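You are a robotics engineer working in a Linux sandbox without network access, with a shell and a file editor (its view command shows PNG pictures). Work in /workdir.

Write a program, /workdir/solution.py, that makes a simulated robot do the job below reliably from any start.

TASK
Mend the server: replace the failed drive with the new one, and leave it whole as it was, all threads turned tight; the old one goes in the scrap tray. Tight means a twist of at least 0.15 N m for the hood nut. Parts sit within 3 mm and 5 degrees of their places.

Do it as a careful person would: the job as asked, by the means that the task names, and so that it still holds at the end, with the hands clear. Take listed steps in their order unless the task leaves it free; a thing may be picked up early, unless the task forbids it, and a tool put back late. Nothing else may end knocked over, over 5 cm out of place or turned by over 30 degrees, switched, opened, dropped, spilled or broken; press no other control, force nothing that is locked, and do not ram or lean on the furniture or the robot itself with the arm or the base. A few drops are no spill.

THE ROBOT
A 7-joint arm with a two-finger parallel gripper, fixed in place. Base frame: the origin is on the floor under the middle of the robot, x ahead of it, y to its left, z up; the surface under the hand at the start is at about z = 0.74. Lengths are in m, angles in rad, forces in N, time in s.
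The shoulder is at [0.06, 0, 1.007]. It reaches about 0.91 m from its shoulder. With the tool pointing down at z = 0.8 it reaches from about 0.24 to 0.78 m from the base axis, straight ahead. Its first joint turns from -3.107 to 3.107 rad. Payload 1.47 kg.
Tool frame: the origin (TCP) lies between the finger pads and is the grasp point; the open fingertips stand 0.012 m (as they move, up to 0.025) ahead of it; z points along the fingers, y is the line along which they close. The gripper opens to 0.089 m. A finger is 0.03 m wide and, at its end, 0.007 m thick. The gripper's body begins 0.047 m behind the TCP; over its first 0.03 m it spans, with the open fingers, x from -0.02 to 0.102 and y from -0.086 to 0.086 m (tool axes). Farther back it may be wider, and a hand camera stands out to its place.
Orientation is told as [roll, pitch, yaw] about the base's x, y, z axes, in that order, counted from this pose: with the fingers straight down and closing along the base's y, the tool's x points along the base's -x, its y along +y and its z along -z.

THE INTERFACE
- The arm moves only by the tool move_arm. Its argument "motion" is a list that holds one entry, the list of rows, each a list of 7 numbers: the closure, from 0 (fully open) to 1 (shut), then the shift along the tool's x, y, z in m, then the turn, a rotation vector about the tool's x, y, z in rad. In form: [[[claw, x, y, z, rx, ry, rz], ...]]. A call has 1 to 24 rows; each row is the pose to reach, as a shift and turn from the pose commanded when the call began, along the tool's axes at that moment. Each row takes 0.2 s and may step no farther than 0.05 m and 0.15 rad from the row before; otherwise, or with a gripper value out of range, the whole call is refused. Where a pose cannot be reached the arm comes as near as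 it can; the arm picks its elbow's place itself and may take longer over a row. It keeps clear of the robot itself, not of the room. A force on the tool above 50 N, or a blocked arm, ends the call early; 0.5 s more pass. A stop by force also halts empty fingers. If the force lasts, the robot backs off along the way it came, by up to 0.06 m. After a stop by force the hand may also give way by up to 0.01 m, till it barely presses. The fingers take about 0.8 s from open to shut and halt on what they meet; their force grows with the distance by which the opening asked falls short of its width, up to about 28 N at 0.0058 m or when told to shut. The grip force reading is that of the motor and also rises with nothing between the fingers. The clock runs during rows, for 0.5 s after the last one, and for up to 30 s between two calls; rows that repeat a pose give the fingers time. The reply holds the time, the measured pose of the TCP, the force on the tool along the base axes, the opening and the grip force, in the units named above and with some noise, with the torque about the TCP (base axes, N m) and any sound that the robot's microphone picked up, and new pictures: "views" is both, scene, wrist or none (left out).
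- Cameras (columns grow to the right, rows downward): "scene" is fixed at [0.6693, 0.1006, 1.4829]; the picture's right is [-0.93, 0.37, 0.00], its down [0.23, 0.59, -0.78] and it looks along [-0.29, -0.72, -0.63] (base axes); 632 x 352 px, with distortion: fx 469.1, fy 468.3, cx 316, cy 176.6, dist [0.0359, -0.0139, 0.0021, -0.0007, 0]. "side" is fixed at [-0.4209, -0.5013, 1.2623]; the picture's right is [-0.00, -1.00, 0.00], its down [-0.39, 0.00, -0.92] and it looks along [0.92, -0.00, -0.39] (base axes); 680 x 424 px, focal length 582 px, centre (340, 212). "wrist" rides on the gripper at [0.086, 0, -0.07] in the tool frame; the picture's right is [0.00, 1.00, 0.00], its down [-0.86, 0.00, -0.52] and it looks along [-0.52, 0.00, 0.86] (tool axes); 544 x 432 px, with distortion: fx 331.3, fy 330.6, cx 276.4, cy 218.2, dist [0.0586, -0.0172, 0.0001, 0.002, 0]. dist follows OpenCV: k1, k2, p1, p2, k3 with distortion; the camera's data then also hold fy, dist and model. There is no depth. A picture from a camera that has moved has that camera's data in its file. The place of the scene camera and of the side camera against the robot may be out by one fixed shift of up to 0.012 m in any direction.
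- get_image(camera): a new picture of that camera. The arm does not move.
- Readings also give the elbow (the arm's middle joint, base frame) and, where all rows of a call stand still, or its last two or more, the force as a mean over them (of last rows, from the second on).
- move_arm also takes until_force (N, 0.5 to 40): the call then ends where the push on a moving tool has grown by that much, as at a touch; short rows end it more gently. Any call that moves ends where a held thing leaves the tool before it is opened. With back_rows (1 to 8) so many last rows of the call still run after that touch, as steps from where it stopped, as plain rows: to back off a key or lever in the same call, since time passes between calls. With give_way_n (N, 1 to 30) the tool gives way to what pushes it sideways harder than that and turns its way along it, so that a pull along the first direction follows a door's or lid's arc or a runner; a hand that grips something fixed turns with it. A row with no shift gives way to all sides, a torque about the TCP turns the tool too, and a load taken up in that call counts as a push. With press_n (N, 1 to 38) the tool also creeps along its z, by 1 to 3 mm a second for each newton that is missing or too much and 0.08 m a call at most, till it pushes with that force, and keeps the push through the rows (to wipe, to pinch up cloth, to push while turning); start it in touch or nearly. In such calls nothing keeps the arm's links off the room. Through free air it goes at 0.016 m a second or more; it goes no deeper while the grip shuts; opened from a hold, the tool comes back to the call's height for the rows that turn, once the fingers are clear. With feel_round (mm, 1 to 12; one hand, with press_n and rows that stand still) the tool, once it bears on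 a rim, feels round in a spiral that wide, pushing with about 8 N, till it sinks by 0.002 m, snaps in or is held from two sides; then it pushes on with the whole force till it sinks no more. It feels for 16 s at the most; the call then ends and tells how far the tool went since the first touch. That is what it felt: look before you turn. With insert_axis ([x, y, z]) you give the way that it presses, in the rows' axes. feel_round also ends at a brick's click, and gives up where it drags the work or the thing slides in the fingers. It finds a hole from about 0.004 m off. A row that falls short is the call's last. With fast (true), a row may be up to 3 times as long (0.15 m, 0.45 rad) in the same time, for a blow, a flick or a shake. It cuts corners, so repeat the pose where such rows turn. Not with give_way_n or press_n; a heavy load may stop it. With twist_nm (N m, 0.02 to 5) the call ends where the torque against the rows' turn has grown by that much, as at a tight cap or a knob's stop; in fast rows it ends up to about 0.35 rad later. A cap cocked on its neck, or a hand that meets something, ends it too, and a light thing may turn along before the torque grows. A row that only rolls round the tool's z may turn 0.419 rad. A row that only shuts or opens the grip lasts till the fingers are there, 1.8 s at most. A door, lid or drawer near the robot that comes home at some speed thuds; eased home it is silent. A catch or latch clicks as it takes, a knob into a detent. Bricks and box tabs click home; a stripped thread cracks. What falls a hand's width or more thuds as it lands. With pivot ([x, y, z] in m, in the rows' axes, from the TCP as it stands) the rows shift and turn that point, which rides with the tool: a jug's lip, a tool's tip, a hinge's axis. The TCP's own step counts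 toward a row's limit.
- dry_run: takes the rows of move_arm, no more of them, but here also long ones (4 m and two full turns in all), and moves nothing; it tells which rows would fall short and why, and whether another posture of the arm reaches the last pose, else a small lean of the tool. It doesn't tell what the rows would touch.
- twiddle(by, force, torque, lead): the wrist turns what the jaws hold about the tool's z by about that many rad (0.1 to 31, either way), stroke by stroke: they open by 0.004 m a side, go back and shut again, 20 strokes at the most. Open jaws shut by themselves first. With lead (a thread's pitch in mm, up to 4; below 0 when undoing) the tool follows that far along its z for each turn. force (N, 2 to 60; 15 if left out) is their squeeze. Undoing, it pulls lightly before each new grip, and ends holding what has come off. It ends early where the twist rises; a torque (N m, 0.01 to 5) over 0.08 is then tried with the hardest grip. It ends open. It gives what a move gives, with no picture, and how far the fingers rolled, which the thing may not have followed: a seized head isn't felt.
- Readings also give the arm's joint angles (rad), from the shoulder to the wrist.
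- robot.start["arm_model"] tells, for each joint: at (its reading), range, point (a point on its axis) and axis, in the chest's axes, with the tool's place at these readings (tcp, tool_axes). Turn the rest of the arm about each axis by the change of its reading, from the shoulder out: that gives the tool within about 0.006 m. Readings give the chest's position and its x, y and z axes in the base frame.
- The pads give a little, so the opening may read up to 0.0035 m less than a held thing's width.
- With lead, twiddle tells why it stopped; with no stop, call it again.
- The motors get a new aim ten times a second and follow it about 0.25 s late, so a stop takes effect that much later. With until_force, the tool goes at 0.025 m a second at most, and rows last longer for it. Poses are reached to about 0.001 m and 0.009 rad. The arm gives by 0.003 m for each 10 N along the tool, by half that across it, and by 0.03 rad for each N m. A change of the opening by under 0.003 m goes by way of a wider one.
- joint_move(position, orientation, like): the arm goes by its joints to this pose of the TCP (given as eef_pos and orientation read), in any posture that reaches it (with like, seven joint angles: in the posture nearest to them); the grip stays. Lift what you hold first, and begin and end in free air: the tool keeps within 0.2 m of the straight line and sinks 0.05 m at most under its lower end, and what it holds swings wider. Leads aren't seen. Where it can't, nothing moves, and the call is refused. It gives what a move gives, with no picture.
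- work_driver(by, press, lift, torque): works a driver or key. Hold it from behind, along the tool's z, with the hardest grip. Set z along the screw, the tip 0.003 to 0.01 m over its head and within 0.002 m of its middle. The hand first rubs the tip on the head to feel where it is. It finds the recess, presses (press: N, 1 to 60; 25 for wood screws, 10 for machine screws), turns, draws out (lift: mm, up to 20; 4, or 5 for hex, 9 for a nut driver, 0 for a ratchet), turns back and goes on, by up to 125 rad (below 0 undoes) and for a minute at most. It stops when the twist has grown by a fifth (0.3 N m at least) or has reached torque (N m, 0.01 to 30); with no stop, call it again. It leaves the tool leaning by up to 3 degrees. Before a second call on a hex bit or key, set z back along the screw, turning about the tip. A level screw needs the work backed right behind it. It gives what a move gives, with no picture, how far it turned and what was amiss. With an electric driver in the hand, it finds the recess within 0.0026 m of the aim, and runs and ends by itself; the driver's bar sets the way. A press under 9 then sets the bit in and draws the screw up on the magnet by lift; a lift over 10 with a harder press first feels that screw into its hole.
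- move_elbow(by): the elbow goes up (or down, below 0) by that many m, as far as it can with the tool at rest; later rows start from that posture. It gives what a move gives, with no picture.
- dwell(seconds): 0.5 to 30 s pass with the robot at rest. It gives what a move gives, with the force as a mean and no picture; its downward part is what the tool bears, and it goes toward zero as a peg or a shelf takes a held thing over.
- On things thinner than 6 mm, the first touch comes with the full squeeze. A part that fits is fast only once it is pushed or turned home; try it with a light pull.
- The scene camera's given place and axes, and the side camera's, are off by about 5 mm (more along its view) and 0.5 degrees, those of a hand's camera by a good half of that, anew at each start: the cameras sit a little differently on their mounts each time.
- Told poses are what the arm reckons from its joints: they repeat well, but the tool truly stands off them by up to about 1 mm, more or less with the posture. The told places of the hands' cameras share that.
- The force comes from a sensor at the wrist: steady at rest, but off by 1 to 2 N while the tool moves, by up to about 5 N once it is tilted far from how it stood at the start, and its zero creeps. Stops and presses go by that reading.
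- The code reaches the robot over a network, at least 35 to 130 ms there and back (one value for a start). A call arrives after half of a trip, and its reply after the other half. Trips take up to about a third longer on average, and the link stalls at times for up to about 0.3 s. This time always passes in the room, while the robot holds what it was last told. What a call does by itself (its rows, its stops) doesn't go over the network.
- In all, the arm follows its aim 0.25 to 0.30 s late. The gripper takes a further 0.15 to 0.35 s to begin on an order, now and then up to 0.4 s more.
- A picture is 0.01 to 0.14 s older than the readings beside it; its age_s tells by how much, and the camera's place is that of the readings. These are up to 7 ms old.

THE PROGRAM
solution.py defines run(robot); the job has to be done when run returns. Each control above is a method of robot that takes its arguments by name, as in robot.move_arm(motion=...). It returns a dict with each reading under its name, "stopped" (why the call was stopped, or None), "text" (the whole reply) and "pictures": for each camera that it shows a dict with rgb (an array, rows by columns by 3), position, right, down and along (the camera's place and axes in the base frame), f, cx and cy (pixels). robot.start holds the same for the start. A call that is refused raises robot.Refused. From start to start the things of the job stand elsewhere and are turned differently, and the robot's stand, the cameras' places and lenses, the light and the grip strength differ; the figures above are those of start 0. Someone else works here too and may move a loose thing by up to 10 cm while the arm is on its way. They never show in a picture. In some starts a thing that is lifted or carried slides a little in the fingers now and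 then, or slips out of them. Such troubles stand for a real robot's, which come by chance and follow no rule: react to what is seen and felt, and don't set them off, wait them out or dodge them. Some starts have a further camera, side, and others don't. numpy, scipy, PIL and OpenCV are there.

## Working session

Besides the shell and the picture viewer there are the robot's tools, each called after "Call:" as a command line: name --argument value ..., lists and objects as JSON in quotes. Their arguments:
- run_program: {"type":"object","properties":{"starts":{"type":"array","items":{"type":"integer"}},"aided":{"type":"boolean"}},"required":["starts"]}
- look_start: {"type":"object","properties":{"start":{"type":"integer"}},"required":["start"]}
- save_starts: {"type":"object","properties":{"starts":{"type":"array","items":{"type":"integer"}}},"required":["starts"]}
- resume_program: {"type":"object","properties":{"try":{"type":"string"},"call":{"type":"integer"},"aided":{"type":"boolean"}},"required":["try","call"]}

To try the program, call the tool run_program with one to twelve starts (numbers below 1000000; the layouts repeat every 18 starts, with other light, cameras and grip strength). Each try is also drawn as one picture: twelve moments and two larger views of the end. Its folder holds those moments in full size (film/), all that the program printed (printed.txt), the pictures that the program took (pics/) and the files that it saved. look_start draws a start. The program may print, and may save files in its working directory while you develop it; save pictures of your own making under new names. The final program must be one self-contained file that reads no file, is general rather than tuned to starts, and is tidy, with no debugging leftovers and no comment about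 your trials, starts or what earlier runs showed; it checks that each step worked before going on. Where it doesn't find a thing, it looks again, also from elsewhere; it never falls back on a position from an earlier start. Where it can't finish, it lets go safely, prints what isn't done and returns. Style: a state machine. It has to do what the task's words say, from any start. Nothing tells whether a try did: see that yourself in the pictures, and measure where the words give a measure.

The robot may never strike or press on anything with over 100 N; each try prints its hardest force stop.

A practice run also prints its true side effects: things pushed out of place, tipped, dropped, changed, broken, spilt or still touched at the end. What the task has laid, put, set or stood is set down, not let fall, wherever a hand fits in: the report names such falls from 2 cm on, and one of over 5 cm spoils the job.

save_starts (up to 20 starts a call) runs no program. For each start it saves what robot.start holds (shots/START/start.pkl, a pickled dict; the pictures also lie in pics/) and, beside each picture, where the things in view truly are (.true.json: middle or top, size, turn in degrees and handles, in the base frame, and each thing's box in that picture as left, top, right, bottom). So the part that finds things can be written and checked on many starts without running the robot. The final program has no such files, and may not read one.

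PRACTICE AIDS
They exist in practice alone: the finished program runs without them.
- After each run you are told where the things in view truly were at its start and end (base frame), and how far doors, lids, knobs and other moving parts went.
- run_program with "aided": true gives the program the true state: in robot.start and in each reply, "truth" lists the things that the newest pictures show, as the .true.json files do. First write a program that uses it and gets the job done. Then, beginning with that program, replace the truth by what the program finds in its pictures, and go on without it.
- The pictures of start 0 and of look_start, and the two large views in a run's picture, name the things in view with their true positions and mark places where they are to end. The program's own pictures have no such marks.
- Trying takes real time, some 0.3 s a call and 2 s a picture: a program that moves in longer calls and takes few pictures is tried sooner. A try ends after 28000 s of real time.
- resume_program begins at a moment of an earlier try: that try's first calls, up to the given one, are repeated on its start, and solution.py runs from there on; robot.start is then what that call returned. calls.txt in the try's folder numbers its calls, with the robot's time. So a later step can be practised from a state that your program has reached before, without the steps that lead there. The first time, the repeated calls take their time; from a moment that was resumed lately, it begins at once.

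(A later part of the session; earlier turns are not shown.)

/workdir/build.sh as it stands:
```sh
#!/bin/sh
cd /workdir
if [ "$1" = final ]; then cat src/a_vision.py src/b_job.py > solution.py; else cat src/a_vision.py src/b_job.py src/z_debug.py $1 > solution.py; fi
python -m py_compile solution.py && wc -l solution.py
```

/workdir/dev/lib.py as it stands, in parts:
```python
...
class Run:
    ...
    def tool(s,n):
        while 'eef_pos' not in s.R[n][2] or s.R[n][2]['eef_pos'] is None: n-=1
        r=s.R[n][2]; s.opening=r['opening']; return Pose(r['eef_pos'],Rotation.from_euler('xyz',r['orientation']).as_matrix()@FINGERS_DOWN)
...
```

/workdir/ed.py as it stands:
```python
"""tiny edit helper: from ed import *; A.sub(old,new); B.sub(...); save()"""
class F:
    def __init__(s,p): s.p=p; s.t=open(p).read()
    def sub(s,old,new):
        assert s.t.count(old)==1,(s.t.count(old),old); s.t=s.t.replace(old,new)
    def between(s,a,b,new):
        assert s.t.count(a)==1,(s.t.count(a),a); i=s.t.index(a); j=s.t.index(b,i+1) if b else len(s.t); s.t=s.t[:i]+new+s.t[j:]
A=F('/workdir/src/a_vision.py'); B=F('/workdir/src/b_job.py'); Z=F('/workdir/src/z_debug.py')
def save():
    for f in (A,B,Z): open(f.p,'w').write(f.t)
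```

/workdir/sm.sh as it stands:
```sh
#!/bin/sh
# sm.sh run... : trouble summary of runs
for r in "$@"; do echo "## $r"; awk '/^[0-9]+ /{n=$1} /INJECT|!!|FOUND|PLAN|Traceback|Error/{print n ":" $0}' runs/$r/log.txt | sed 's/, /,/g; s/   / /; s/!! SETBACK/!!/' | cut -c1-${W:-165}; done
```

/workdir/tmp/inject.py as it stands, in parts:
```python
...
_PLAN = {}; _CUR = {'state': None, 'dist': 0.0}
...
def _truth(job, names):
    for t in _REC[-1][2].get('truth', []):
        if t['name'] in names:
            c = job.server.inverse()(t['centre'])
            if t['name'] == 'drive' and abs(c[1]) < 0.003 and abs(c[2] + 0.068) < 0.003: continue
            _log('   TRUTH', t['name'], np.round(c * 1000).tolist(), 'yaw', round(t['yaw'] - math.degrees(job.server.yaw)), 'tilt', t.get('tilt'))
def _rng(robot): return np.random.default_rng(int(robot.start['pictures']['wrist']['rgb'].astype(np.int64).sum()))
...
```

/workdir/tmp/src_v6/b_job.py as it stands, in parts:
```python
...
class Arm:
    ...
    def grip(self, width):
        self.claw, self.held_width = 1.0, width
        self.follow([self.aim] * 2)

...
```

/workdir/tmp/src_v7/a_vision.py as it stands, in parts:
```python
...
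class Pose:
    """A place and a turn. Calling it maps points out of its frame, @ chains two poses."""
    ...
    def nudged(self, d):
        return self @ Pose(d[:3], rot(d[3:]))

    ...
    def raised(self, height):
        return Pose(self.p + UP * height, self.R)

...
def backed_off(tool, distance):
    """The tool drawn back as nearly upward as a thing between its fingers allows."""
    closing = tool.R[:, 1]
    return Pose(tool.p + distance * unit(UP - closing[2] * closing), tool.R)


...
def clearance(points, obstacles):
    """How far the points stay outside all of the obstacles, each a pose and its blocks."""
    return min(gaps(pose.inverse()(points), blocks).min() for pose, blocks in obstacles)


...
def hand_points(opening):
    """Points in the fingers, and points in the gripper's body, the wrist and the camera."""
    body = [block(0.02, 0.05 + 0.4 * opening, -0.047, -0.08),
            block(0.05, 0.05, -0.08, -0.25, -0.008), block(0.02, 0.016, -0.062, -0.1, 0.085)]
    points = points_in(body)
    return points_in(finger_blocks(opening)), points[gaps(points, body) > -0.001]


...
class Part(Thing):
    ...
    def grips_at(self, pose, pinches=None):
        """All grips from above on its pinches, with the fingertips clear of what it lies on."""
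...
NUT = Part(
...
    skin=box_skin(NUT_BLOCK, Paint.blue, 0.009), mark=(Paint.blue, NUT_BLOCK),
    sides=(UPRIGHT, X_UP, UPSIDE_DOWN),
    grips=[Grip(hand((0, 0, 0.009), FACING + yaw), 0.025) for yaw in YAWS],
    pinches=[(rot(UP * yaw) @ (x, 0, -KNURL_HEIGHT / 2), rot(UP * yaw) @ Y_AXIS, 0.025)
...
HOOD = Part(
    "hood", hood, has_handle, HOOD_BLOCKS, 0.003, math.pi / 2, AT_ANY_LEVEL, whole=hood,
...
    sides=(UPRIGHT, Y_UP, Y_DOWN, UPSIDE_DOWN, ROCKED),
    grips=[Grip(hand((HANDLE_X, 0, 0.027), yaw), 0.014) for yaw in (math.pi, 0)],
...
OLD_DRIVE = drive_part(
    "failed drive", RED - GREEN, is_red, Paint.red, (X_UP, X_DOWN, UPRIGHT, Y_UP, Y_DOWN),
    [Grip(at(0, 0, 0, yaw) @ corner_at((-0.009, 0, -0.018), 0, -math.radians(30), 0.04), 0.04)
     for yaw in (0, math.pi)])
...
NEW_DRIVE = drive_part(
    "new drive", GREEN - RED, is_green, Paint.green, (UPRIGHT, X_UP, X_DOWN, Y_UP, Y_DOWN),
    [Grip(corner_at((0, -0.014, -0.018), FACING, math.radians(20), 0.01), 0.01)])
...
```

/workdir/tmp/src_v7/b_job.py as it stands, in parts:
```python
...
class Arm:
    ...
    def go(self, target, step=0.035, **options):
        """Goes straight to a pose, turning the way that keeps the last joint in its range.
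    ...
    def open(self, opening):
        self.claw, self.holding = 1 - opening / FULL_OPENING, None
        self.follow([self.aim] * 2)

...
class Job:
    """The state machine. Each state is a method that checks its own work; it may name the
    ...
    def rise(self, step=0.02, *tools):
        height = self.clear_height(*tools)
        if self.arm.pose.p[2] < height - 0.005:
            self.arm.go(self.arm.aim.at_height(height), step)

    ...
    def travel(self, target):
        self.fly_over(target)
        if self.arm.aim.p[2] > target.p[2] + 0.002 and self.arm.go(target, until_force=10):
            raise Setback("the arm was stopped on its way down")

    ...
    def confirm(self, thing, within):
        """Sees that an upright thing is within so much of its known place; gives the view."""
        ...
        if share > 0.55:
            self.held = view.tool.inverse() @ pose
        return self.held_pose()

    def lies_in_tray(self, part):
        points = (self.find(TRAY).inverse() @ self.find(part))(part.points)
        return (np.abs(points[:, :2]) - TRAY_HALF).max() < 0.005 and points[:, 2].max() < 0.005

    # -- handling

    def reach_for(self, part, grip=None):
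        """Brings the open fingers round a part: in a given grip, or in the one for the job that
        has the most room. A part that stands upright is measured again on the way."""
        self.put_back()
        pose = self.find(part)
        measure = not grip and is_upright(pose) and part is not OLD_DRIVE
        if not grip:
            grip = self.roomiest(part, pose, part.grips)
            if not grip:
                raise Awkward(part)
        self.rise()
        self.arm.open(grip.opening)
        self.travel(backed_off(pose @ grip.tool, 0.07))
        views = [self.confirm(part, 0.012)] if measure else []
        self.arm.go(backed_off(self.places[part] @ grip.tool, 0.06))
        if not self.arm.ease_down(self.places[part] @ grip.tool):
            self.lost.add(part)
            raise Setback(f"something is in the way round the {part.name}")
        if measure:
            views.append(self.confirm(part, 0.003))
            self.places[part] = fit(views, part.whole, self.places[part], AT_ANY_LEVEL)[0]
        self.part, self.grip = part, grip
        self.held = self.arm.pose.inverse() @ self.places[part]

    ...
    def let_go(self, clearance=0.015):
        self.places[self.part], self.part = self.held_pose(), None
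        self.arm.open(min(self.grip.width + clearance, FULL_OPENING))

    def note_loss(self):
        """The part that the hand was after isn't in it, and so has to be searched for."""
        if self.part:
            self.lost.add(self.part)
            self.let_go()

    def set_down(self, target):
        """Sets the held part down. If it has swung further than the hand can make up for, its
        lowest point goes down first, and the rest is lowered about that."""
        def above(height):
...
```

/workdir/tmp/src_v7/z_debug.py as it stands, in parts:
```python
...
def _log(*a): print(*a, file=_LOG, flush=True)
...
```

```bash
cd /workdir && sed -n 440,600p src/a_vision.py
```

```text
UPRIGHT, UPSIDE_DOWN = np.eye(3), rot(math.pi * X_AXIS)
ROCKED = rot(math.radians(155) * X_AXIS)  # the hood on its handle and one edge
X_UP, X_DOWN, Y_UP, Y_DOWN = (rot(axis * math.pi / 2)
                              for axis in (-Y_AXIS, Y_AXIS, X_AXIS, -X_AXIS))

# How far a fit may move a thing along and turn it about two level axes and the upright one.
ON_A_LEVEL = (0.005, 0.005, 0, 0, 0, 0.05)
AT_ANY_LEVEL = (0.005, 0.005, 0.005, 0, 0, 0.05)
ANY_WAY = (0.005, 0.005, 0.005, 0.05, 0.05, 0.05)
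UP_AND_DOWN = (0.0003, 0.0003, 0.005, 0, 0, 0)
SLID = (0.0001, 0.0005, 0.005, 0, 0, 0)
SLID_AND_SWUNG = (0.002, 0.001, 0.005, 0.005, 0.05, 0.005)


@dataclass(eq=False)
class Grip:
    tool: Pose                  # the tool's pose in the frame of the thing
    width: float
    slack: float = 0.004        # how far from that width the fingers may come to rest

    @property
    def opening(self):
        return min(self.width + 0.015, FULL_OPENING)


@dataclass(eq=False)
class Thing:
    name: str
    model: callable             # its edges when it stands upright
    check: callable             # tests its colours
    blocks: list = ()           # its shape
    cell: float = 0.0015        # how finely it is searched for
    turn: float = math.pi       # by how much it can turn before it looks the same
    resting: tuple = ON_A_LEVEL


@dataclass(eq=False, kw_only=True)
class Part(Thing):
    """A thing that is carried, and so may come to lie any way."""

    whole: callable             # its edges from any side
    skin: np.ndarray
    mark: tuple                 # a paint and a block by which it is spotted
    sides: tuple                # the ways it can rest, the best for setting it down first
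    grips: list                 # the grips in which the job is done
    pinches: list               # other places to hold it by: a point, an axis and a width
    play: tuple = SLID_AND_SWUNG
    spot: tuple = (0.15, -0.1)  # where on the board it is best put aside

    @cached_property
    def points(self):
        return points_in(self.blocks)

    def resting_at(self, spot, side):
        """Its pose when it rests in the middle of a spot."""
        points = self.points @ side.T
        middle = (points.min(0) + points.max(0)) / 2
        return spot @ Pose((-middle[0], -middle[1], -points[:, 2].min()), side)

    def grips_at(self, pose, pinches=None):
        """All grips from above on its pinches, with the fingertips clear of what it lies on."""
        floor, grips = pose(self.points)[:, 2].min() + 0.0015, []
        for (point, axis, width), way in product(pinches or self.pinches, (1, -1)):
            y = way * pose.R @ axis
            if abs(y[2]) > 0.7:
                continue
            x = unit(np.cross(y, UP))
            for tilt in np.radians((0, 15, -15, 30, -30, 45, 55, 62)):
                turn = np.c_[x, y, np.cross(x, y)] @ rot((0, tilt, 0)) @ FINGERS_DOWN
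                tool = Pose(pose(point) - turn[:, 2] * (fingertip(width) - 0.011), turn)
                lowest = tool(hand_points(width)[0])[:, 2].min()
                if lowest > floor - 0.014:
                    tool = backed_off(tool, max(floor - lowest, 0))
                    grips.append(Grip(pose.inverse() @ tool, width))
        return grips

    def rough_grips_at(self, pose, yaw):
        """Grips that go by the yaw of the walls round it, and leave it to turn in the fingers."""
        axes = [pose.R.T @ rot(UP * (yaw + turn)) @ X_AXIS for turn in YAWS]
        pinches = [(self.points.mean(0) + 0.008 * np.cross(pose.R[2], axis), axis,
                    min(np.ptp(self.points @ axis), FULL_OPENING)) for axis in axes]
        return [Grip(grip.tool, grip.width, 0.45 * grip.width)
                for grip in self.grips_at(pose, pinches)]


def drive_part(name, colour, check, paint, sides, grips):
    pinches = ([((0, 0, z), Y_AXIS, 0.076) for z in (-0.06, -0.045, -0.08, -0.105)]
               + [((0, 0, z), Y_AXIS, 0.04) for z in (-0.007, -0.002)]
               + [((0, y, z), X_AXIS, 0.017) for z in (-0.045, -0.075, -0.11)
                  for y in (-0.025, 0.025)]
               + [((0, y, -0.006), X_AXIS, 0.01) for y in (0, -0.012, 0.012)])
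    return Part(name, partial(tab, colour), check, DRIVE_BLOCKS, whole=partial(drive, colour),
                skin=drive_skin(paint), mark=(paint, TAB), sides=sides, grips=grips,
                pinches=pinches)


CLOSED_SERVER = Thing("server", hood_top, has_nut, cell=0.004, resting=AT_ANY_LEVEL)
OPEN_SERVER = Thing("open server", open_server, has_tabs, turn=0.6)
STUD = Thing("stud", stud_tip, any_colour, cell=0.0005, turn=0)
TRAY = Thing("scrap tray", tray, is_yellow, TRAY_BLOCKS, 0.003, math.pi / 2)
NUT = Part(
    "nut", nut, is_blue, NUT_BLOCKS, turn=0, whole=nut, play=SLID,
    skin=box_skin(NUT_BLOCK, Paint.blue, 0.009), mark=(Paint.blue, NUT_BLOCK),
    sides=(UPRIGHT, X_UP, UPSIDE_DOWN),
    grips=[Grip(hand((0, 0, 0.009), FACING + yaw), 0.025) for yaw in YAWS],
    pinches=[(rot(UP * yaw) @ (x, 0, -KNURL_HEIGHT / 2), rot(UP * yaw) @ Y_AXIS, 0.025)
             for x in (0, -0.008, 0.008) for yaw in YAWS[:6]]
    + [((0, 0, -NUT_HEIGHT / 2), UP, NUT_HEIGHT)])
HOOD = Part(
    "hood", hood, has_handle, HOOD_BLOCKS, 0.003, math.pi / 2, AT_ANY_LEVEL, whole=hood,
    skin=hood_skin(), mark=(Paint.pale, HOOD_SHELL), spot=(-0.22, -0.06),
    sides=(UPRIGHT, Y_UP, Y_DOWN, UPSIDE_DOWN, ROCKED),
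    grips=[Grip(hand((HANDLE_X, 0, 0.027), yaw), 0.014) for yaw in (math.pi, 0)],
    pinches=[((HANDLE_X, 0, 0.014), Y_AXIS, 0.014), ((HANDLE_X, 0, 0.014), X_AXIS, 0.056)]
    + [((x, y, -0.028), X_AXIS, 0.002) for y in (0, -0.025, 0.025) for x in (-0.081, 0.081)])
OLD_DRIVE = drive_part(
    "failed drive", RED - GREEN, is_red, Paint.red, (X_UP, X_DOWN, UPRIGHT, Y_UP, Y_DOWN),
    [Grip(at(0, 0, 0, yaw) @ corner_at((-0.009, 0, -0.018), 0, -math.radians(30), 0.04), 0.04)
     for yaw in (0, math.pi)])
OLD_DRIVE.grips += [grip for side in (X_UP, X_DOWN)
                    for grip in OLD_DRIVE.grips_at(Pose((0, 0, 0), side))
                    if grip.width == 0.04 and grip.tool.R[2, 2] < -0.45]
NEW_DRIVE = drive_part(
    "new drive", GREEN - RED, is_green, Paint.green, (UPRIGHT, X_UP, X_DOWN, Y_UP, Y_DOWN),
    [Grip(corner_at((0, -0.014, -0.018), FACING, math.radians(20), 0.01), 0.01)])


# ---------------------------------------------------------------- pictures

def camera_axes(picture):
    axes = np.array([picture["right"], picture["down"], picture["along"]]).T
    return Rotation.from_matrix(axes).as_matrix()


def robust_solve(residuals, x, spread, scale):
    """Least squares that disregards outliers; spread is how far each unknown may be from 0."""
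    x, spread = x.copy(), np.array(spread, float)
    free = np.flatnonzero(spread)
    prior = spread[free] ** -2
    for _ in range(4):
        r = residuals(x)
        J = np.stack([residuals(x + 1e-6 * step) - r for step in np.eye(len(x))[free]], 1) / 1e-6
        weighted = J.T / (1 + (r / scale) ** 2) ** 2
        x[free] -= np.linalg.solve(weighted @ J + np.diag(prior), weighted @ r + prior * x[free])
    return x


class View:
    """A picture with the pose of its camera and, for the wrist, of the tool and its opening."""

    def __init__(self, picture, camera=None, tool=None, opening=None):
        self.rgb = picture["rgb"].astype(np.float32)
        self.camera = camera or Pose(picture["position"], camera_axes(picture))
        self.tool, self.opening = tool, opening
        self.screens = [(tool, finger_blocks(opening))] if tool else []
        self.focal = np.array([picture["f"], picture.get("fy", picture["f"])])
        self.centre = np.array([picture["cx"], picture["cy"]])
        self.distortion = picture.get("dist", np.zeros(5))

    def project(self, points):
        c = self.camera.inverse()(points)
```

```bash
cd /workdir && sed -n 32,64p runs/038_start304/calls.txt | tr '\n' ';'; echo; ls runs/038_start304/pics | grep png | tr '\n' ' ' | cut -c1-1500; ls runs/038_start304/film; cat src/z_debug.py; cat tmp/inject.py tmp/exp_hood.py
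```

```text
32 215.5 s twiddle;33 216.6 s move_arm;34 218.2 s move_arm;35 219.5 s move_arm;36 225.1 s move_arm;37 226.5 s move_arm;38 226.6 s get_image;39 227.7 s move_arm;40 234.2 s move_arm;41 236.3 s move_arm;42 238.7 s move_arm;43 239.8 s move_arm;44 240.0 s get_image;45 241.5 s move_arm;46 244.3 s move_arm;47 244.5 s get_image;48 248.1 s move_arm;49 248.2 s get_image;50 249.9 s move_arm;51 253.5 s move_arm;52 253.7 s get_image;53 255.1 s move_arm;54 258.2 s move_arm;55 259.4 s move_arm;56 260.5 s move_arm;57 260.6 s get_image;58 262.2 s move_arm;59 263.9 s move_arm;60 266.3 s move_arm;61 268.6 s move_arm;62 270.2 s move_arm;63 272.1 s move_arm;64 273.5 s move_arm;
000_scene.png 000_side.png 000_wrist.png 002_wrist.png 005_wrist.png 008_wrist.png 010_wrist.png 013_wrist.png 015_wrist.png 018_wrist.png 021_wrist.png 023_wrist.png 027_wrist.png 033_wrist.png 047_wrist.png 055_wrist.png 058_wrist.png 060_wrist.png 064_wrist.png 069_wrist.png 079_wrist.png 081_wrist.png 083_wrist.png 085_wrist.png 088_wrist.png 090_wrist.png 105_wrist.png 112_wrist.png 119_wrist.png 122_wrist.png 124_wrist.png 127_wrist.png 129_wrist.png 131_wrist.png 149_wrist.png 151_wrist.png 153_wrist.png 155_wrist.png 158_wrist.png 160_wrist.png 177_wrist.png 183_wrist.png 192_wrist.png 195_wrist.png 197_wrist.png 199_wrist.png 203_wrist.png 205_wrist.png 219_wrist.png 226_wrist.png 233_wrist.png 236_wrist.png 238_wrist.png 240_wrist.png 244_wrist.png 246_wrist.png 261_wrist.png 269_wrist.png 277_wrist.png 279_wrist.png 281_wrist.png 283_wrist.png 285_wrist.png 287_wrist.png 301_wrist.png 307_wrist.png 319_wrist.png 321_wrist.png 323_wrist.png 325_wrist.png 327_wrist.png 329_wrist.png 343_wrist.png 349_wrist.png 356_wrist.png 358_wrist.png 360_wrist.png 362_wrist.png 364_wrist.png 366_wrist.png 382_wrist.png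 384_wrist.png 386_wrist.png 388_wrist.png 390_wrist.png 
00_0s.png
01_18s.png
02_107s.png
03_228s.png
04_269s.png
05_330s.png
06_439s.png
07_523s.png
08_611s.png
09_727s.png
10_933s.png
11_1075s.png


# ================= debug appendix (not in the final program)
import warnings as _w; _w.simplefilter('ignore')
import pickle as _pk, sys as _sys, traceback as _tb
_LOG = open('log.txt', 'w'); _REC = []
def _log(*a): print(*a, file=_LOG, flush=True)
def _vec(P): return np.round(np.r_[P.p * 1000, np.degrees(Rotation.from_matrix(P.R).as_euler('xyz'))], 1).tolist()
class _Rec:
    def __init__(s, r): s._r = r; s.start = r.start; s.Refused = r.Refused; s.n = 0; _REC.append(('start', {}, _strip(r.start)))
    def __getattr__(s, name):
        def call(**kw):
            res = getattr(s._r, name)(**kw); s.n += 1
            _REC.append((name, kw, _strip(res)))
            ex = [l for l in res['text'].split('\n') if l.startswith(('heard', 'stopped', 'fingers', 'strokes', 'felt', 'feel', 'short', 'row')) or 'short' in l or 'touch' in l]
            opts = {k: v for k, v in kw.items() if k not in ('motion', 'position', 'orientation', 'like', 'insert_axis')}
            if name == 'get_image': _log(s.n, 'PIC', res.get('eef_pos'))
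            else: _log(s.n, name[:4], len(kw.get('motion', [[]])[0]), opts or '', res['t'], res['eef_pos'], res['orientation'], 'F', res.get('mean force', res['force']), 'w', res['opening'], 'J', np.round(res['joint angles'], 1)[[0, 1, 2, 6]].tolist(), '; '.join(ex)[:260].replace('the force on the tool changed by as much as was asked; the commanded pose now lies on the row\'s line, as far along as the tool got', 'FORCE'))
            return res
        return call
def _strip(res):
    res = dict(res); res['pictures'] = {k: {a: b for a, b in v.items() if a != 'rgb'} for k, v in (res.get('pictures') or {}).items()}
    return res
def _wrap_states():
    for n in list(STEPS) + list(DETOUR) + ['withdraw']:
        def w(f, n=n):
            def g(self):
                _log('==', n)
                try: return f(self)
                except Setback as e:
                    _log('!! SETBACK', n, e); raise
            return g
        setattr(Job, n, w(getattr(Job, n)))
_wrap_states()
_rec0 = recognise; _fit0 = fit; _FITS = []; _JOB = []
def fit(*a, **k):
    r = _fit0(*a, **k); _FITS.append(r); return r
def recognise(views, thing, *a, **k):
    _FITS.clear(); P = _rec0(views, thing, *a, **k); S = _JOB[0].server
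    q = [f[1] for f in _FITS if f[0] is P]
    other = max([0] + [f[1] for f in _FITS if P is None or np.linalg.norm(f[0].p - P.p) > 0.002 or (thing.turn and np.linalg.norm(f[0].nudge_to(P)[3:]) > 0.1)])
    _log('   see', thing.name, 'NONE' if P is None else '%.2f %s' % (q[0], _vec(S.inverse() @ P if S else P)), 'other %.2f' % other)
    return P
_held0 = Job.see_held
def _held(self, *a):
    _FITS.clear(); P = _held0(self, *a)
    _log('   held', self.part.name, '%.2f' % max(f[1] for f in _FITS), _vec(self.server.inverse() @ P), 'slip', _vec(self.grip.tool @ self.held)); return P
Job.see_held = _held
_lift0 = Job.lift
def _lift(self, step):
    _log('   take', self.part.name, _vec(self.server.inverse() @ self.places[self.part]), 'w', self.grip.width, 'off', _vec(self.grip.tool @ self.held)); _lift0(self, step)
Job.lift = _lift
_TN = {'nut': ('hood nut', -0.009), 'hood': ('server hood', -0.01), 'failed drive': ('failed drive', -0.062), 'new drive': ('drive', -0.062)}
def _tilt(P): return round(math.degrees(math.acos(np.clip(P.R[2, 2], -1, 1))))
_rest0 = resting_pose
def resting_pose(views, paints, part, mark, *a):
    _FITS.clear(); P = _rest0(views, paints, part, mark, *a); S = _JOB[0].server; n, z = _TN[part.name]
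    T = [t for x in _REC[-4:] for t in x[2].get('truth', []) if t['name'] == n]; c = mark if P is None else P((0, 0, z))
    T = sorted(T, key=lambda t: np.linalg.norm(t['centre'] - c))[:1]
    _log('   FOUND', part.name, 'NONE %.2f' % max([0] + [f[1] for f in _FITS]) if P is None else '%.2f tilt %d yaw %d' % ([f[1] for f in _FITS if f[0] is P][0], _tilt(P), math.degrees(wrap(P.yaw - S.yaw))), np.round(S.inverse()(c) * 1000).astype(int).tolist(),
         *[('err', np.round((c - t['centre']) * 1000).astype(int).tolist(), 'true tilt', t.get('tilt', 0)) for t in T])
    _SNAP.append(dict(call=_JOB[0].robot.n, part=part.name, mark=mark, obstacles=[(p.p, p.R, b) for p, b in a[1]], shade=_JOB[0].board_shade)); _pk.dump(_SNAP, open('snap.pkl', 'wb'))
    return P
_SNAP = []
_plan0 = Job.plan_move
def _plan(self, part, pose, places):
    import time; t0 = time.time(); m = _plan0(self, part, pose, places); S = self.server
    def tl(P): T = S.inverse() @ P @ m[0].tool; return 'yaw %d tilt %d' % (math.degrees(T.yaw), math.degrees(math.asin(-T.R[2, 0])))
    _log('   PLAN', len(places), m and ('w', m[0].width, 'pick', tl(pose), 'place', tl(m[1]), np.round(S.inverse()(m[1].p) * 1000).tolist(), _tilt(m[1]), 'goal' if self.roomiest(part, m[1], part.grips) else 'mid'), '%.0fs' % (time.time() - t0))
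    return m
Job.plan_move = _plan
_cal0 = Camera.calibrate
def _cal(self, *a):
    r = _cal0(self, *a); _log('   mount', _vec(self.told.inverse() @ self.mount), 'server', _vec(r[0]), 'miss %.2f' % r[1]); return r
Camera.calibrate = _cal
def run(robot):
    job = Job(_Rec(robot)); _JOB.append(job)
    try: job.run()
    except Exception: _log(_tb.format_exc()); print(_tb.format_exc()[-1200:])
    finally: _pk.dump(_REC, open('rec.pkl', 'wb'))

# ---- injected drops: _PLAN maps a state name to the carried distance at which the fingers open
_PLAN = {}; _CUR = {'state': None, 'dist': 0.0}
_move0 = Arm.move
def _move(self, poses, **o):
    job = _JOB[0]
    if not self.holding: _CUR['dist'] = 0.0
    key = job.part and (job.part.name, 'back' if (job.part in (NUT, HOOD) and job.bay) else 'out')
    if key in _PLAN and self.holding and 'press_n' not in o:
        P = np.array([self.aim.p] + [p.p for p in poses]); d = _CUR['dist'] + np.cumsum(np.linalg.norm(np.diff(P, axis=0), axis=1))
        if d[-1] > _PLAN[key]:
            k = int(np.argmax(d > _PLAN[key])); _log('   INJECT', key, round(_PLAN.pop(key), 3), _vec(job.server.inverse() @ poses[k] @ job.held))
            c = 1 - (self.holding.width + 0.007) / FULL_OPENING
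            rows = [[c if i >= max(k - 1, 0) else self.claw, *self.aim.nudge_to(p).tolist()] for i, p in enumerate(poses[:k + 3])]
            self.robot.move_arm(motion=[rows]); 
            return self.note(self.robot.move_arm(motion=[[[1.0, 0, 0, 0, 0, 0, 0]] * 3]))
        _CUR['dist'] = d[-1]
    return _move0(self, poses, **o)
Arm.move = _move
def _truth(job, names):
    for t in _REC[-1][2].get('truth', []):
        if t['name'] in names:
            c = job.server.inverse()(t['centre'])
            if t['name'] == 'drive' and abs(c[1]) < 0.003 and abs(c[2] + 0.068) < 0.003: continue
            _log('   TRUTH', t['name'], np.round(c * 1000).tolist(), 'yaw', round(t['yaw'] - math.degrees(job.server.yaw)), 'tilt', t.get('tilt'))
def _rng(robot): return np.random.default_rng(int(robot.start['pictures']['wrist']['rgb'].astype(np.int64).sum()))
_LEN = {'nut': .33, 'hood': .45, 'failed drive': .66, 'new drive': .42}
_run0 = run
class _End(BaseException): pass
def _end(self):
    _truth(self, ['server hood']); raise _End()
def run(robot):
    g = _rng(robot); _PLAN['hood', 'out'] = g.uniform(0.15, 0.24)
    Job.pull_old_drive = _end
    try: _run0(robot)
    except _End: print('REACHED END')
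```

```bash
cd /workdir && sed -n 600,870p src/a_vision.py
```

```text
        c = self.camera.inverse()(points)
        x, y = (np.clip(c[..., i] / np.maximum(c[..., 2], 1e-3), -1.5, 1.5) for i in (0, 1))
        k1, k2, p1, p2, k3 = self.distortion
        r2 = x * x + y * y
        gain = 1 + r2 * (k1 + r2 * (k2 + r2 * k3))
        u = x * gain + 2 * p1 * x * y + p2 * (r2 + 2 * x * x)
        v = y * gain + 2 * p2 * x * y + p1 * (r2 + 2 * y * y)
        return np.stack([u, v], -1) * self.focal + self.centre

    def sample(self, pixels):
        flat = pixels.astype(np.float32).reshape(len(pixels), -1, 2)
        colours = cv2.remap(self.rgb, flat, None, cv2.INTER_LINEAR,
                            borderMode=cv2.BORDER_REPLICATE)
        return colours.reshape(*pixels.shape[:-1], 3)

    def shows(self, points):
        """Which points lie in the picture and not behind a finger or another known screen."""
        pixels = self.project(points)
        shown = ((pixels > 4) & (pixels < np.array(self.rgb.shape[1::-1]) - 5)).all(-1)
        for pose, blocks in self.screens:
            shown &= ~hidden(pose.inverse()(self.camera.p), pose.inverse()(points), blocks)
        return shown

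    def colours(self, points):
        return self.sample(self.project(points)) + 1

    def tint(self, points, more, less):
        """How much more of one colour than of another the points have, from -1 to 1."""
        colours = self.colours(points)
        return np.percentile(colours @ (more - less) / (colours @ (more + less)), 75)

    def paints(self, board, covers):
        """For each paint, a picture of where it shows: from -1 for no, by 0 for unseen, to 1."""
        shades = shade(cv2.GaussianBlur(self.rgb, (0, 0), 0.8)) - board
        shades[..., 2] = np.clip(shades[..., 2], -0.55, 0.55)
        far = np.linalg.norm([(shades - known) * (1, 1, 0.18) for known in SHADES.values()], axis=-1)
        seen = np.pad(np.ones(np.array(far.shape[1:]) - 2), 1)
        for pose, part in covers + [(self.tool, part) for part in finger_blocks(self.opening)]:
            pixels = self.project(pose(points_in([part])))
            cv2.fillConvexPoly(seen, cv2.convexHull(pixels.astype(np.int32)), 0)
        kinds = np.array([[paint.name in name for name in SHADES] for paint in Paint])
        return np.array([seen * np.clip((far[~kind].min(0) - far[kind].min(0)) / 0.06, -1, 1)
                         for kind in kinds], np.float32)

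    def look_up(self, pictures, which, points):
        columns, rows = np.moveaxis(np.round(self.project(points)).astype(int), -1, 0)
        return pictures[which, rows.clip(0, len(self.rgb) - 1),
                        columns.clip(0, self.rgb.shape[1] - 1)]

    def edges_of(self, model, pose):
        """The model's edges in this view, thinned out evenly; none if most of it is unseen."""
        edges = model(pose.inverse()(self.camera.p))
        shown = self.shows(pose(edges[:, :3]))
        edges = edges[shown & (shown.sum() > 0.3 * len(edges))]
        cells = np.round(self.project(pose(edges[:, :3])) / 3)
        return edges[np.unique(cells, axis=0, return_index=True)[1]]

    def match(self, edges, pose, reach):
        """Looks across each edge for a step in the picture, up to reach pixels away.

        Gives a function that tells by how many pixels the edges miss these steps at a pose.
        """
        points = edges[:, :3]
        pixels = self.project(pose(points))
        along = unit(self.project(pose(points + 1e-4 * edges[:, 3:6])) - pixels)
        across = along[:, ::-1] * (1, -1)
        bright = self.project(pose(points + 1e-4 * edges[:, 6:9])) - pixels
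        across *= np.sign((across * bright).sum(1))[:, None]
        steps = np.arange(-reach - 3, reach + 3.1, 0.5)
        strips = (pixels[:, None, None] + steps[:, None, None] * across[:, None, None]
                  + np.arange(-1.5, 2)[:, None] * along[:, None, None])
        profile = (self.sample(strips).mean(2) * edges[:, None, 9:]).sum(2)
        slope = 2 * gaussian_filter1d(profile, 1.6, axis=1, order=1)[:, 5:-5]
        before, here, after, steps = slope[:, :-2], slope[:, 1:-1], slope[:, 2:], steps[6:-6]
        score = here * (here >= before) * (here > after) * (1 - 0.5 * (steps / reach) ** 2)
        offsets = steps + 0.25 * (before - after) / np.minimum(before - 2 * here + after, -1e-6)
        found = pixels + across * offsets[np.arange(len(score)), score.argmax(1)][:, None]
        good = score.max(1) > 1.5
        points, found, across = points[good], found[good], across[good]
        return lambda trial: ((self.project(trial(points)) - found) * across).sum(1)

    def search(self, model, around, radius, turn, cell):
        """The upright poses at which the model's top matches best, best first.

        They lie on the level of a pose, within a radius of it and turned by up to an angle.
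        """
        edges = model(UP)
        edges = edges[edges[:, 2] > edges[:, 2].max() - 0.003]
        edges = edges[np.unique(np.round(edges[:, :2] / cell), axis=0, return_index=True)[1]]
        size = math.ceil(np.linalg.norm(edges[:, :2], axis=1).max() / cell)
        places = grid(radius + size * cell, radius + size * cell, edges[:, 2].mean(), cell)
        plan, shown = self.colours(around(places)), self.shows(around(places))
        layers = []
        for colour in np.unique(edges[:, 9:], axis=0):
            image = cv2.GaussianBlur(plan @ colour, (0, 0), 1.0)
            slopes = np.array(np.gradient(image)[::-1])
            slopes *= shown / (np.hypot(*slopes) + 3)
            layers.append((slopes.astype(np.float32), edges[(edges[:, 9:] == colour).all(1)]))
        yaws = np.linspace(-turn, turn, 2 * math.ceil(turn * size / 2) + 1)
        scores = np.zeros((len(yaws), *shown.shape), np.float32)
        for score, yaw in zip(scores, yaws):
            for slopes, part in layers:
                turned = at(0, 0, 0, yaw)
                columns, rows, _ = np.round(turned(part[:, :3]) / cell).astype(int).T + size
                for slope, bright in zip(slopes, turned(part[:, 6:9]).T):
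                    kernel = np.zeros((2 * size + 1,) * 2, np.float32)
                    np.add.at(kernel, (rows, columns), bright)
                    score += cv2.filter2D(slope, -1, kernel, borderType=cv2.BORDER_CONSTANT)
        best = scores.max(0)
        inside = np.abs(places[..., :2]).max(-1) < radius + cell
        peaks = np.argwhere((best == maximum_filter(best, size)) & (best > 0.1 * len(edges)) & inside)
        peaks = sorted(peaks, key=lambda peak: -best[tuple(peak)])[:8]
        return [around @ at(*places[r, c, :2], 0, yaws[scores[:, r, c].argmax()])
                for r, c in peaks]

    def locate(self, thing, around, radius, turn=math.pi):
        """The thing's pose on the level of a pose and within a radius of it, or None."""
        turn = min(turn, thing.turn)
        guesses = [around] + self.search(thing.model, around, radius, turn, thing.cell)
        if turn == math.pi:
            guesses += [guess @ at(0, 0, 0, math.pi) for guess in guesses]
        return recognise(self, thing, guesses, thing.resting, radius)

    def free_places(self, part, side, wish, now):
        """Poses, best first, in which a part would rest on a side on bare board near a wish.

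        Where the part is now counts as bare.
        """
        spots = grid(0.3, 0.2, 0, CELL)
        hues, shown = unit(cv2.blur(self.colours(wish(spots)), (3, 3))), self.shows(wish(spots))
        bare = np.linalg.norm(hues - np.median(hues[shown], 0), axis=-1) < 0.07
        bare |= maximum_filter(hidden(now.inverse()(self.camera.p),
                                      (now.inverse() @ wish)(spots), part.blocks), 7)
        room, found = CELL * distance_transform_edt(np.pad(bare & shown, 1))[1:-1, 1:-1], []
        for yaw in YAWS:
            rest = part.resting_at(at(0, 0, 0, yaw), side)
            cells = np.round(rest(part.points)[:, 1::-1] / CELL).astype(int)
            cover = np.zeros(2 * np.abs(cells).max(0) + 1, np.uint8)
            cv2.fillConvexPoly(cover, cv2.convexHull((cells + np.abs(cells).max(0))[:, ::-1]
                                                     .astype(np.int32)), 1)
            margin = minimum_filter(room, footprint=cover, mode="constant")
            worth = np.minimum(margin, 0.04) - 0.1 * np.linalg.norm(spots, axis=-1)
            for _ in range(3):
                best = np.unravel_index(np.where(margin > 0.012, worth, -1).argmax(), worth.shape)
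                if margin[best] > 0.012:
                    found.append((0.002 * abs(yaw) - worth[best], wish @ Pose(spots[best]) @ rest))
                    margin[np.linalg.norm(spots - spots[best], axis=-1) < 0.06] = 0
        return [pose for _, pose in sorted(found, key=first)]


def fit(views, model, guess, spread, reaches=(10, 5, 3, 2), pivot=None):
    """The model's pose near a guess, and the share of its edges that the views show there."""
    x, pivot = np.zeros(6), pivot or guess.upright()
    lever = pivot.inverse() @ guess
    for reach in reaches:
        pose = pivot.nudged(x) @ lever
        edges = [view.edges_of(model, pose) for view in views]
        if min(map(len, edges)) < 6:
            return guess, 0.0
        parts = [view.match(seen, pose, reach) for view, seen in zip(views, edges)]

        def misses(nudge):
            return np.concatenate([part(pivot.nudged(nudge) @ lever) for part in parts])

        x = robust_solve(misses, x, spread, reach / 2)
    return pivot.nudged(x) @ lever, np.sum(np.abs(misses(x)) < 1) / sum(map(len, edges))


def recognise(view, thing, guesses, spread, radius=1.0):
    """The thing's pose that fits best near any of the guesses, or None if it isn't there.

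    Of two that fit about as well, it is the one nearer to the first guess.
    """
    fits = [fit([view], thing.model, guess, spread) for guess in guesses]
    fits = [(share - 0.1 * np.linalg.norm(pose.p - guesses[0].p) / radius, pose)
            for pose, share in fits if share > 0.6 and thing.check(view, pose)]
    return max(fits, key=first)[1] if fits else None


# ---------------------------------------------------------------- finding a part that lies any way

def blurred(pictures, pixels):
    return np.array([cv2.GaussianBlur(picture, (0, 0), pixels) for picture in pictures])


def marks(views, paints, part, around, radius, heights):
    """Where, at these heights over a pose, the views best show the paint of a part's mark."""
    paint, (_, half) = part.mark
    spacing = np.median(half) / 2
    points = around(np.stack([grid(radius, radius, z, spacing)
                              for z in np.arange(*heights, spacing)]))
    votes = np.mean([view.look_up(blurred(np.maximum(seen[[paint]], 0), 1200 * spacing), 0, points)
                     for view, seen in zip(views, paints)], 0)
    peaks = (votes == maximum_filter(votes, 7)) & (votes > 0.15)
    return points[peaks][np.argsort(-votes[peaks])]


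def agreement(views, paints, skin, turns, places):
    """For many poses: how far each paint of the skin shows where it should, from -1 to 1.

    A pale face counts only as far as it faces up, to the light.
    """
    points = skin[:, :3] @ turns.transpose(0, 2, 1) + places[:, None]
    normals = skin[:, 3:6] @ turns.transpose(0, 2, 1)
    which = skin[:, 6].astype(int)
    lit = np.where(which == Paint.pale, np.clip(2 * unit(normals)[..., 2] - 0.6, 0, 1), 1)
    areas = np.array([np.maximum((normals * unit(view.camera.p - points)).sum(-1), 0) * lit
                      for view in views])
    shown = np.array([view.look_up(seen, which, points) for view, seen in zip(views, paints)])
    groups = which[:, None] == np.unique(which)
    whole = len(views) * np.linalg.norm(skin[:, 3:6], axis=1) @ groups
    return ((areas * shown).sum(0) @ groups / (areas.sum(0) @ groups + 0.2 * whole)).mean(1)


def likely_poses(views, paints, part, mark):
    """The poses with the part's mark near a point that agree best with the paints, for each of
    its six sides up: of many turns at random, the best are varied in ever smaller steps."""
    random, (centre, half) = np.random.default_rng(0), part.mark[1]
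    skin = part.skin - np.r_[centre, np.zeros(4)]
    turns = Rotation.random(3000, random).as_matrix()[:, None]
    places = mark + random.normal(size=(3000, 1, 3)) * (0.2, 0.2, 0.6) * np.median(half)
    sides = np.c_[turns[:, 0, 2], -turns[:, 0, 2]].argmax(1)
    for scale, kept in zip(0.72 ** np.arange(9), (8, 6, 4, 3, 3, 2, 2, 2, 2)):
        scores = agreement(views, [blurred(seen, 1 + 3 * scale) for seen in paints], skin,
                           turns.reshape(-1, 3, 3), places.reshape(-1, 3)).reshape(len(turns), -1)
        ranks = np.argsort(-scores.max(1))
        chosen = np.concatenate([ranks[sides[ranks] == side][:kept] for side in range(6)])
        best, sides = (chosen, scores.argmax(1)[chosen]), sides[chosen]
        steps = random.normal(size=(2, len(chosen), 30, 3)) * scale * (np.arange(30) > 0)[:, None]
        turns = rot(0.15 * steps[0].reshape(-1, 3)).reshape(-1, 30, 3, 3) @ turns[best][:, None]
        places = places[best][:, None] + 0.25 * np.median(half) * steps[1]
    return [Pose(p, R) @ Pose(-centre) for p, R in zip(places[:, 0], turns[:, 0])]


def levelled(pose):
    """The pose with its most upright axis set exactly upright."""
    axis = pose.R[:, np.abs(pose.R[2]).argmax()]
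    turn = Rotation.align_vectors(UP, axis * np.sign(axis[2]))[0]
    return Pose(pose.p, turn.as_matrix() @ pose.R)


def resting_pose(views, paints, part, mark, board, obstacles):
    """The part's pose that best fits the views and rests on something, or None."""
    centre, half = part.mark[1]

    def judged(guess, spread, reaches=(10, 5, 3, 2)):
        seeing = [view for view in views if len(view.edges_of(part.whole, guess)) >= 6]
        if len(seeing) < 2:
            return -1, guess
        pose, share = fit(seeing, part.whole, guess, spread, reaches)
        gap = clearance(pose(part.points), obstacles)
        unsupported = np.clip(max(-gap, gap - 0.002), 0, 0.01)
        return share - 30 * unsupported - 0.06 * (spread is ANY_WAY), pose

    def best(fits):
        return max(fits, key=first)

    fits = [judged(guess, ANY_WAY) for guess in likely_poses(views, paints, part, mark)]
    for side, yaw in product(part.sides, YAWS):
        rest = part.resting_at(board @ at(0, 0, 0, yaw), side)
        shift, coarse = mark - rest(centre), round(700 * np.median(half))
        shift[2] *= shift[2] > 0.06
        fits.append(judged(Pose(rest.p + shift, rest.R), AT_ANY_LEVEL, (coarse, 10, 5, 3, 2)))
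    pose = best(fits)[1]
    for twin in (pose, pose @ at(0, 0, 0, math.pi)):
        fits += [judged(twin, ANY_WAY), judged(levelled(twin), AT_ANY_LEVEL)]
    score, pose = best(fits)
    return pose if score > 0.5 else None
```

```bash
cd /workdir && cat > tmp/e1.py <<'E'
from ed import *
B.sub('''    # -- handling

''','''    # -- handling

    def way_out(self, part, tool, opening):
        """Where the open hand is free of a part: above, or behind if the part would hook it."""
        fingers = np.vstack([backed_off(tool, height)(hand_points(opening)[0])
                             for height in np.arange(0.01, 0.07, 0.003)])
        hooked = clearance(fingers, [(self.places[part], part.blocks)]) < 0
        return tool.nudged((0, 0, -0.06, 0, 0, 0)) if hooked else backed_off(tool, 0.06)

''')
B.sub('''        self.travel(backed_off(pose @ grip.tool, 0.07))
        views = [self.confirm(part, 0.012)] if measure else []
        self.arm.go(backed_off(self.places[part] @ grip.tool, 0.06))
''','''        self.travel(self.way_out(part, pose @ grip.tool, grip.opening).raised(0.01))
        views = [self.confirm(part, 0.012)] if measure else []
        self.arm.go(self.way_out(part, self.places[part] @ grip.tool, grip.opening))
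''')
B.sub('''        self.let_go()
        self.places[part] = target
        self.rise()
''','''        self.let_go()
        self.arm.go(self.way_out(part, self.arm.aim, self.grip.opening), 0.01)
        self.places[part] = target
        self.rise()
''')
save()
E
PYTHONPATH=. python tmp/e1.py && ./build.sh "tmp/inject.py tmp/exp_hood.py" && W=200 ./sm.sh 037_start77 037_start79 | head -50
```

```text
1805 solution.py
## 037_start77
59: INJECT ('hood','out') 0.236 [-156.9,-43.1,92.2,0.1,-0.0,0.2]
61:!! park_hood the part isn't in the fingers
72: FOUND hood 1.00 tilt 180 yaw -177 [-325,-47,-110] ('err',[0,0,1],'true tilt',180)
74:!! lift_hood the hood lies awkwardly
76: PLAN 180 ('w',0.002,'pick','yaw -87 tilt -45','place','yaw 0 tilt 45',[-270.0,-60.0,-90.0],90,'mid') 15s
107: FOUND hood 1.00 tilt 157 yaw -123 [-251,-88,-111] ('err',[0,1,0],'true tilt',156)
109:!! lift_hood the hood lies awkwardly
111: PLAN 180 ('w',0.002,'pick','yaw -32 tilt 14','place','yaw 0 tilt -52',[-170.0,-60.0,-90.0],90,'mid') 21s
143: FOUND hood 1.00 tilt 157 yaw -88 [-213,-62,-111] ('err',[1,1,0],'true tilt',156)
145:!! lift_hood the hood lies awkwardly
147: PLAN 180 ('w',0.002,'pick','yaw -178 tilt -29','place','yaw 180 tilt 36',[-290.0,-60.0,-90.0],90,'mid') 25s
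184: FOUND hood 1.00 tilt 157 yaw 90 [-350,-62,-111] ('err',[0,1,0],'true tilt',156)
186:!! lift_hood the hood lies awkwardly
188: PLAN 180 ('w',0.002,'pick','yaw 0 tilt -61','place','yaw 0 tilt 51',[-270.0,-60.0,-90.0],90,'mid') 26s
219: FOUND hood 0.98 tilt 157 yaw 87 [-246,-65,-111] ('err',[1,0,0],'true tilt',156)
221:!! lift_hood the hood lies awkwardly
223: PLAN 180 ('w',0.002,'pick','yaw 177 tilt 29','place','yaw 29 tilt -37',[-289.0,-65.0,-90.0],90,'mid') 25s
255: FOUND hood 1.00 tilt 180 yaw 150 [-291,-85,-110] ('err',[0,0,1],'true tilt',180)
258:!! lift_hood the hood lies awkwardly
260: PLAN 180 ('w',0.002,'pick','yaw -119 tilt -45','place','yaw 0 tilt 45',[-270.0,-60.0,-90.0],90,'mid') 24s
293: FOUND hood 0.98 tilt 157 yaw -120 [-250,-78,-111] ('err',[0,0,0],'true tilt',156)
296:!! lift_hood the hood lies awkwardly
298: PLAN 180 ('w',0.002,'pick','yaw -30 tilt 29','place','yaw 29 tilt -37',[-289.0,-65.0,-90.0],90,'mid') 22s
330: FOUND hood 1.00 tilt 157 yaw 147 [-298,-94,-110] ('err',[0,0,1],'true tilt',156)
333:!! lift_hood the hood lies awkwardly
335: PLAN 180 ('w',0.002,'pick','yaw -121 tilt 29','place','yaw -150 tilt -36',[-271.0,-55.0,-90.0],90,'mid') 23s
366: FOUND hood 1.00 tilt 157 yaw -99 [-240,-63,-111] ('err',[1,1,0],'true tilt',156)
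368:!! lift_hood the hood lies awkwardly
370: PLAN 180 ('w',0.002,'pick','yaw -9 tilt 29','place','yaw 0 tilt -36',[-290.0,-60.0,-90.0],90,'mid') 23s
401: FOUND hood 1.00 tilt 157 yaw 112 [-295,-72,-110] ('err',[0,0,0],'true tilt',156)
404:!! lift_hood the hood lies awkwardly
## 037_start79
60:!! lift_hood the part isn't in the fingers
71: FOUND hood 1.00 tilt 3 yaw 3 [-1,0,3] ('err',[0,-1,2],'true tilt',3)
82: INJECT ('hood','out') 0.219 [-157.8,-42.7,90.2,0.0,-0.7,1.1]
84:!! park_hood the part isn't in the fingers
95: FOUND hood 0.92 tilt 155 yaw 137 [-176,-166,-110] ('err',[1,0,2],'true tilt',156)
97:!! lift_hood the hood lies awkwardly
99: PLAN 180 ('w',0.002,'pick','yaw -132 tilt -14','place','yaw -180 tilt 50',[-290.0,-60.0,-90.0],90,'mid') 19s
131: FOUND hood 1.00 tilt 156 yaw 87 [-333,-57,-110] ('err',[0,0,2],'true tilt',156)
133:!! lift_hood the hood lies awkwardly
135: PLAN 180 ('w',0.002,'pick','yaw -2 tilt -54','place','yaw 90 tilt 58',[-220.0,-110.0,-90.0],90,'mid') 21s
153:!! set_part_right the arm doesn't reach
160:!! set_part_right the arm doesn't reach
163:!! set_part_right the part isn't in the fingers
177: FOUND hood 1.00 tilt 180 yaw 144 [-299,-80,-110] ('err',[0,0,1],'true tilt',180)
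179:!! lift_hood the hood lies awkwardly
181: PLAN 180 ('w',0.002,'pick','yaw -125 tilt -54','place','yaw -180 tilt 35',[-230.0,-60.0,-90.0],90,'mid') 22s
193:!! set_part_right the part isn't in the fingers
```

```bash
cd /workdir && cat > tmp/exp_hood.py <<'E'
_run0 = run
class _End(BaseException): pass
def _end(self):
    _truth(self, ['server hood']); raise _End()
def _peek(job, what):
    job.robot.get_image(camera='wrist'); _log('   PEEK', what); _truth(job, ['server hood'])
_lg0 = Job.let_go
def _lg(self, *a):
    d = self.part is HOOD and self.grip not in HOOD.grips and self.arm.holding
    if d: _peek(self, 'before')
    _lg0(self, *a)
    if d: _peek(self, 'after')
Job.let_go = _lg
def run(robot):
    global MOST_SETBACKS
    MOST_SETBACKS = 6
    g = _rng(robot); _PLAN['hood', 'out'] = g.uniform(0.15, 0.24)
    Job.pull_old_drive = _end
    try: _run0(robot)
    except _End: print('REACHED END')
E
./build.sh "tmp/inject.py tmp/exp_hood.py"; cat > tmp/t1.py <<'E'
import sys; sys.path.insert(0,'/workdir')
exec(open('/workdir/src/a_vision.py').read()+open('/workdir/src/b_job.py').read())
class J: pass
for part in (NUT,HOOD,OLD_DRIVE,NEW_DRIVE):
    j=J(); 
    for side in part.sides:
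        P=Pose((0,0,0),side); j.places={part:P}
        out=[]
        for name,gs in (('job',[g for g in part.grips if (P@g.tool).R[2,2]<-0.4]),('pinch',part.grips_at(P))):
            h=[not np.allclose(Job.way_out(j,part,P@g.tool,g.opening).p, backed_off(P@g.tool,0.06).p) for g in gs]
            out.append((name,sum(h),len(h)))
        print(part.name, np.round(side[2],1), out)
E
python tmp/t1.py
```

```text
1816 solution.py
nut [0. 0. 1.] [('job', 0, 12), ('pinch', 0, 288)]
nut [1. 0. 0.] [('job', 0, 0), ('pinch', 0, 110)]
nut [ 0.  0. -1.] [('job', 0, 0), ('pinch', 0, 288)]
hood [0. 0. 1.] [('job', 0, 2), ('pinch', 84, 128)]
hood [0. 1. 0.] [('job', 0, 0), ('pinch', 95, 112)]
hood [ 0. -1.  0.] [('job', 0, 0), ('pinch', 95, 112)]
hood [ 0.  0. -1.] [('job', 0, 0), ('pinch', 40, 128)]
hood [ 0.   0.4 -0.9] [('job', 0, 0), ('pinch', 52, 122)]
failed drive [1. 0. 0.] [('job', 0, 11), ('pinch', 0, 96)]
failed drive [-1.  0.  0.] [('job', 0, 11), ('pinch', 0, 96)]
failed drive [0. 0. 1.] [('job', 0, 22), ('pinch', 0, 240)]
failed drive [0. 1. 0.] [('job', 0, 0), ('pinch', 0, 144)]
failed drive [ 0. -1.  0.] [('job', 0, 0), ('pinch', 0, 144)]
new drive [0. 0. 1.] [('job', 0, 1), ('pinch', 0, 240)]
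new drive [1. 0. 0.] [('job', 0, 0), ('pinch', 0, 96)]
new drive [-1.  0.  0.] [('job', 0, 0), ('pinch', 0, 96)]
new drive [0. 1. 0.] [('job', 0, 0), ('pinch', 0, 144)]
new drive [ 0. -1.  0.] [('job', 0, 0), ('pinch', 0, 144)]
```

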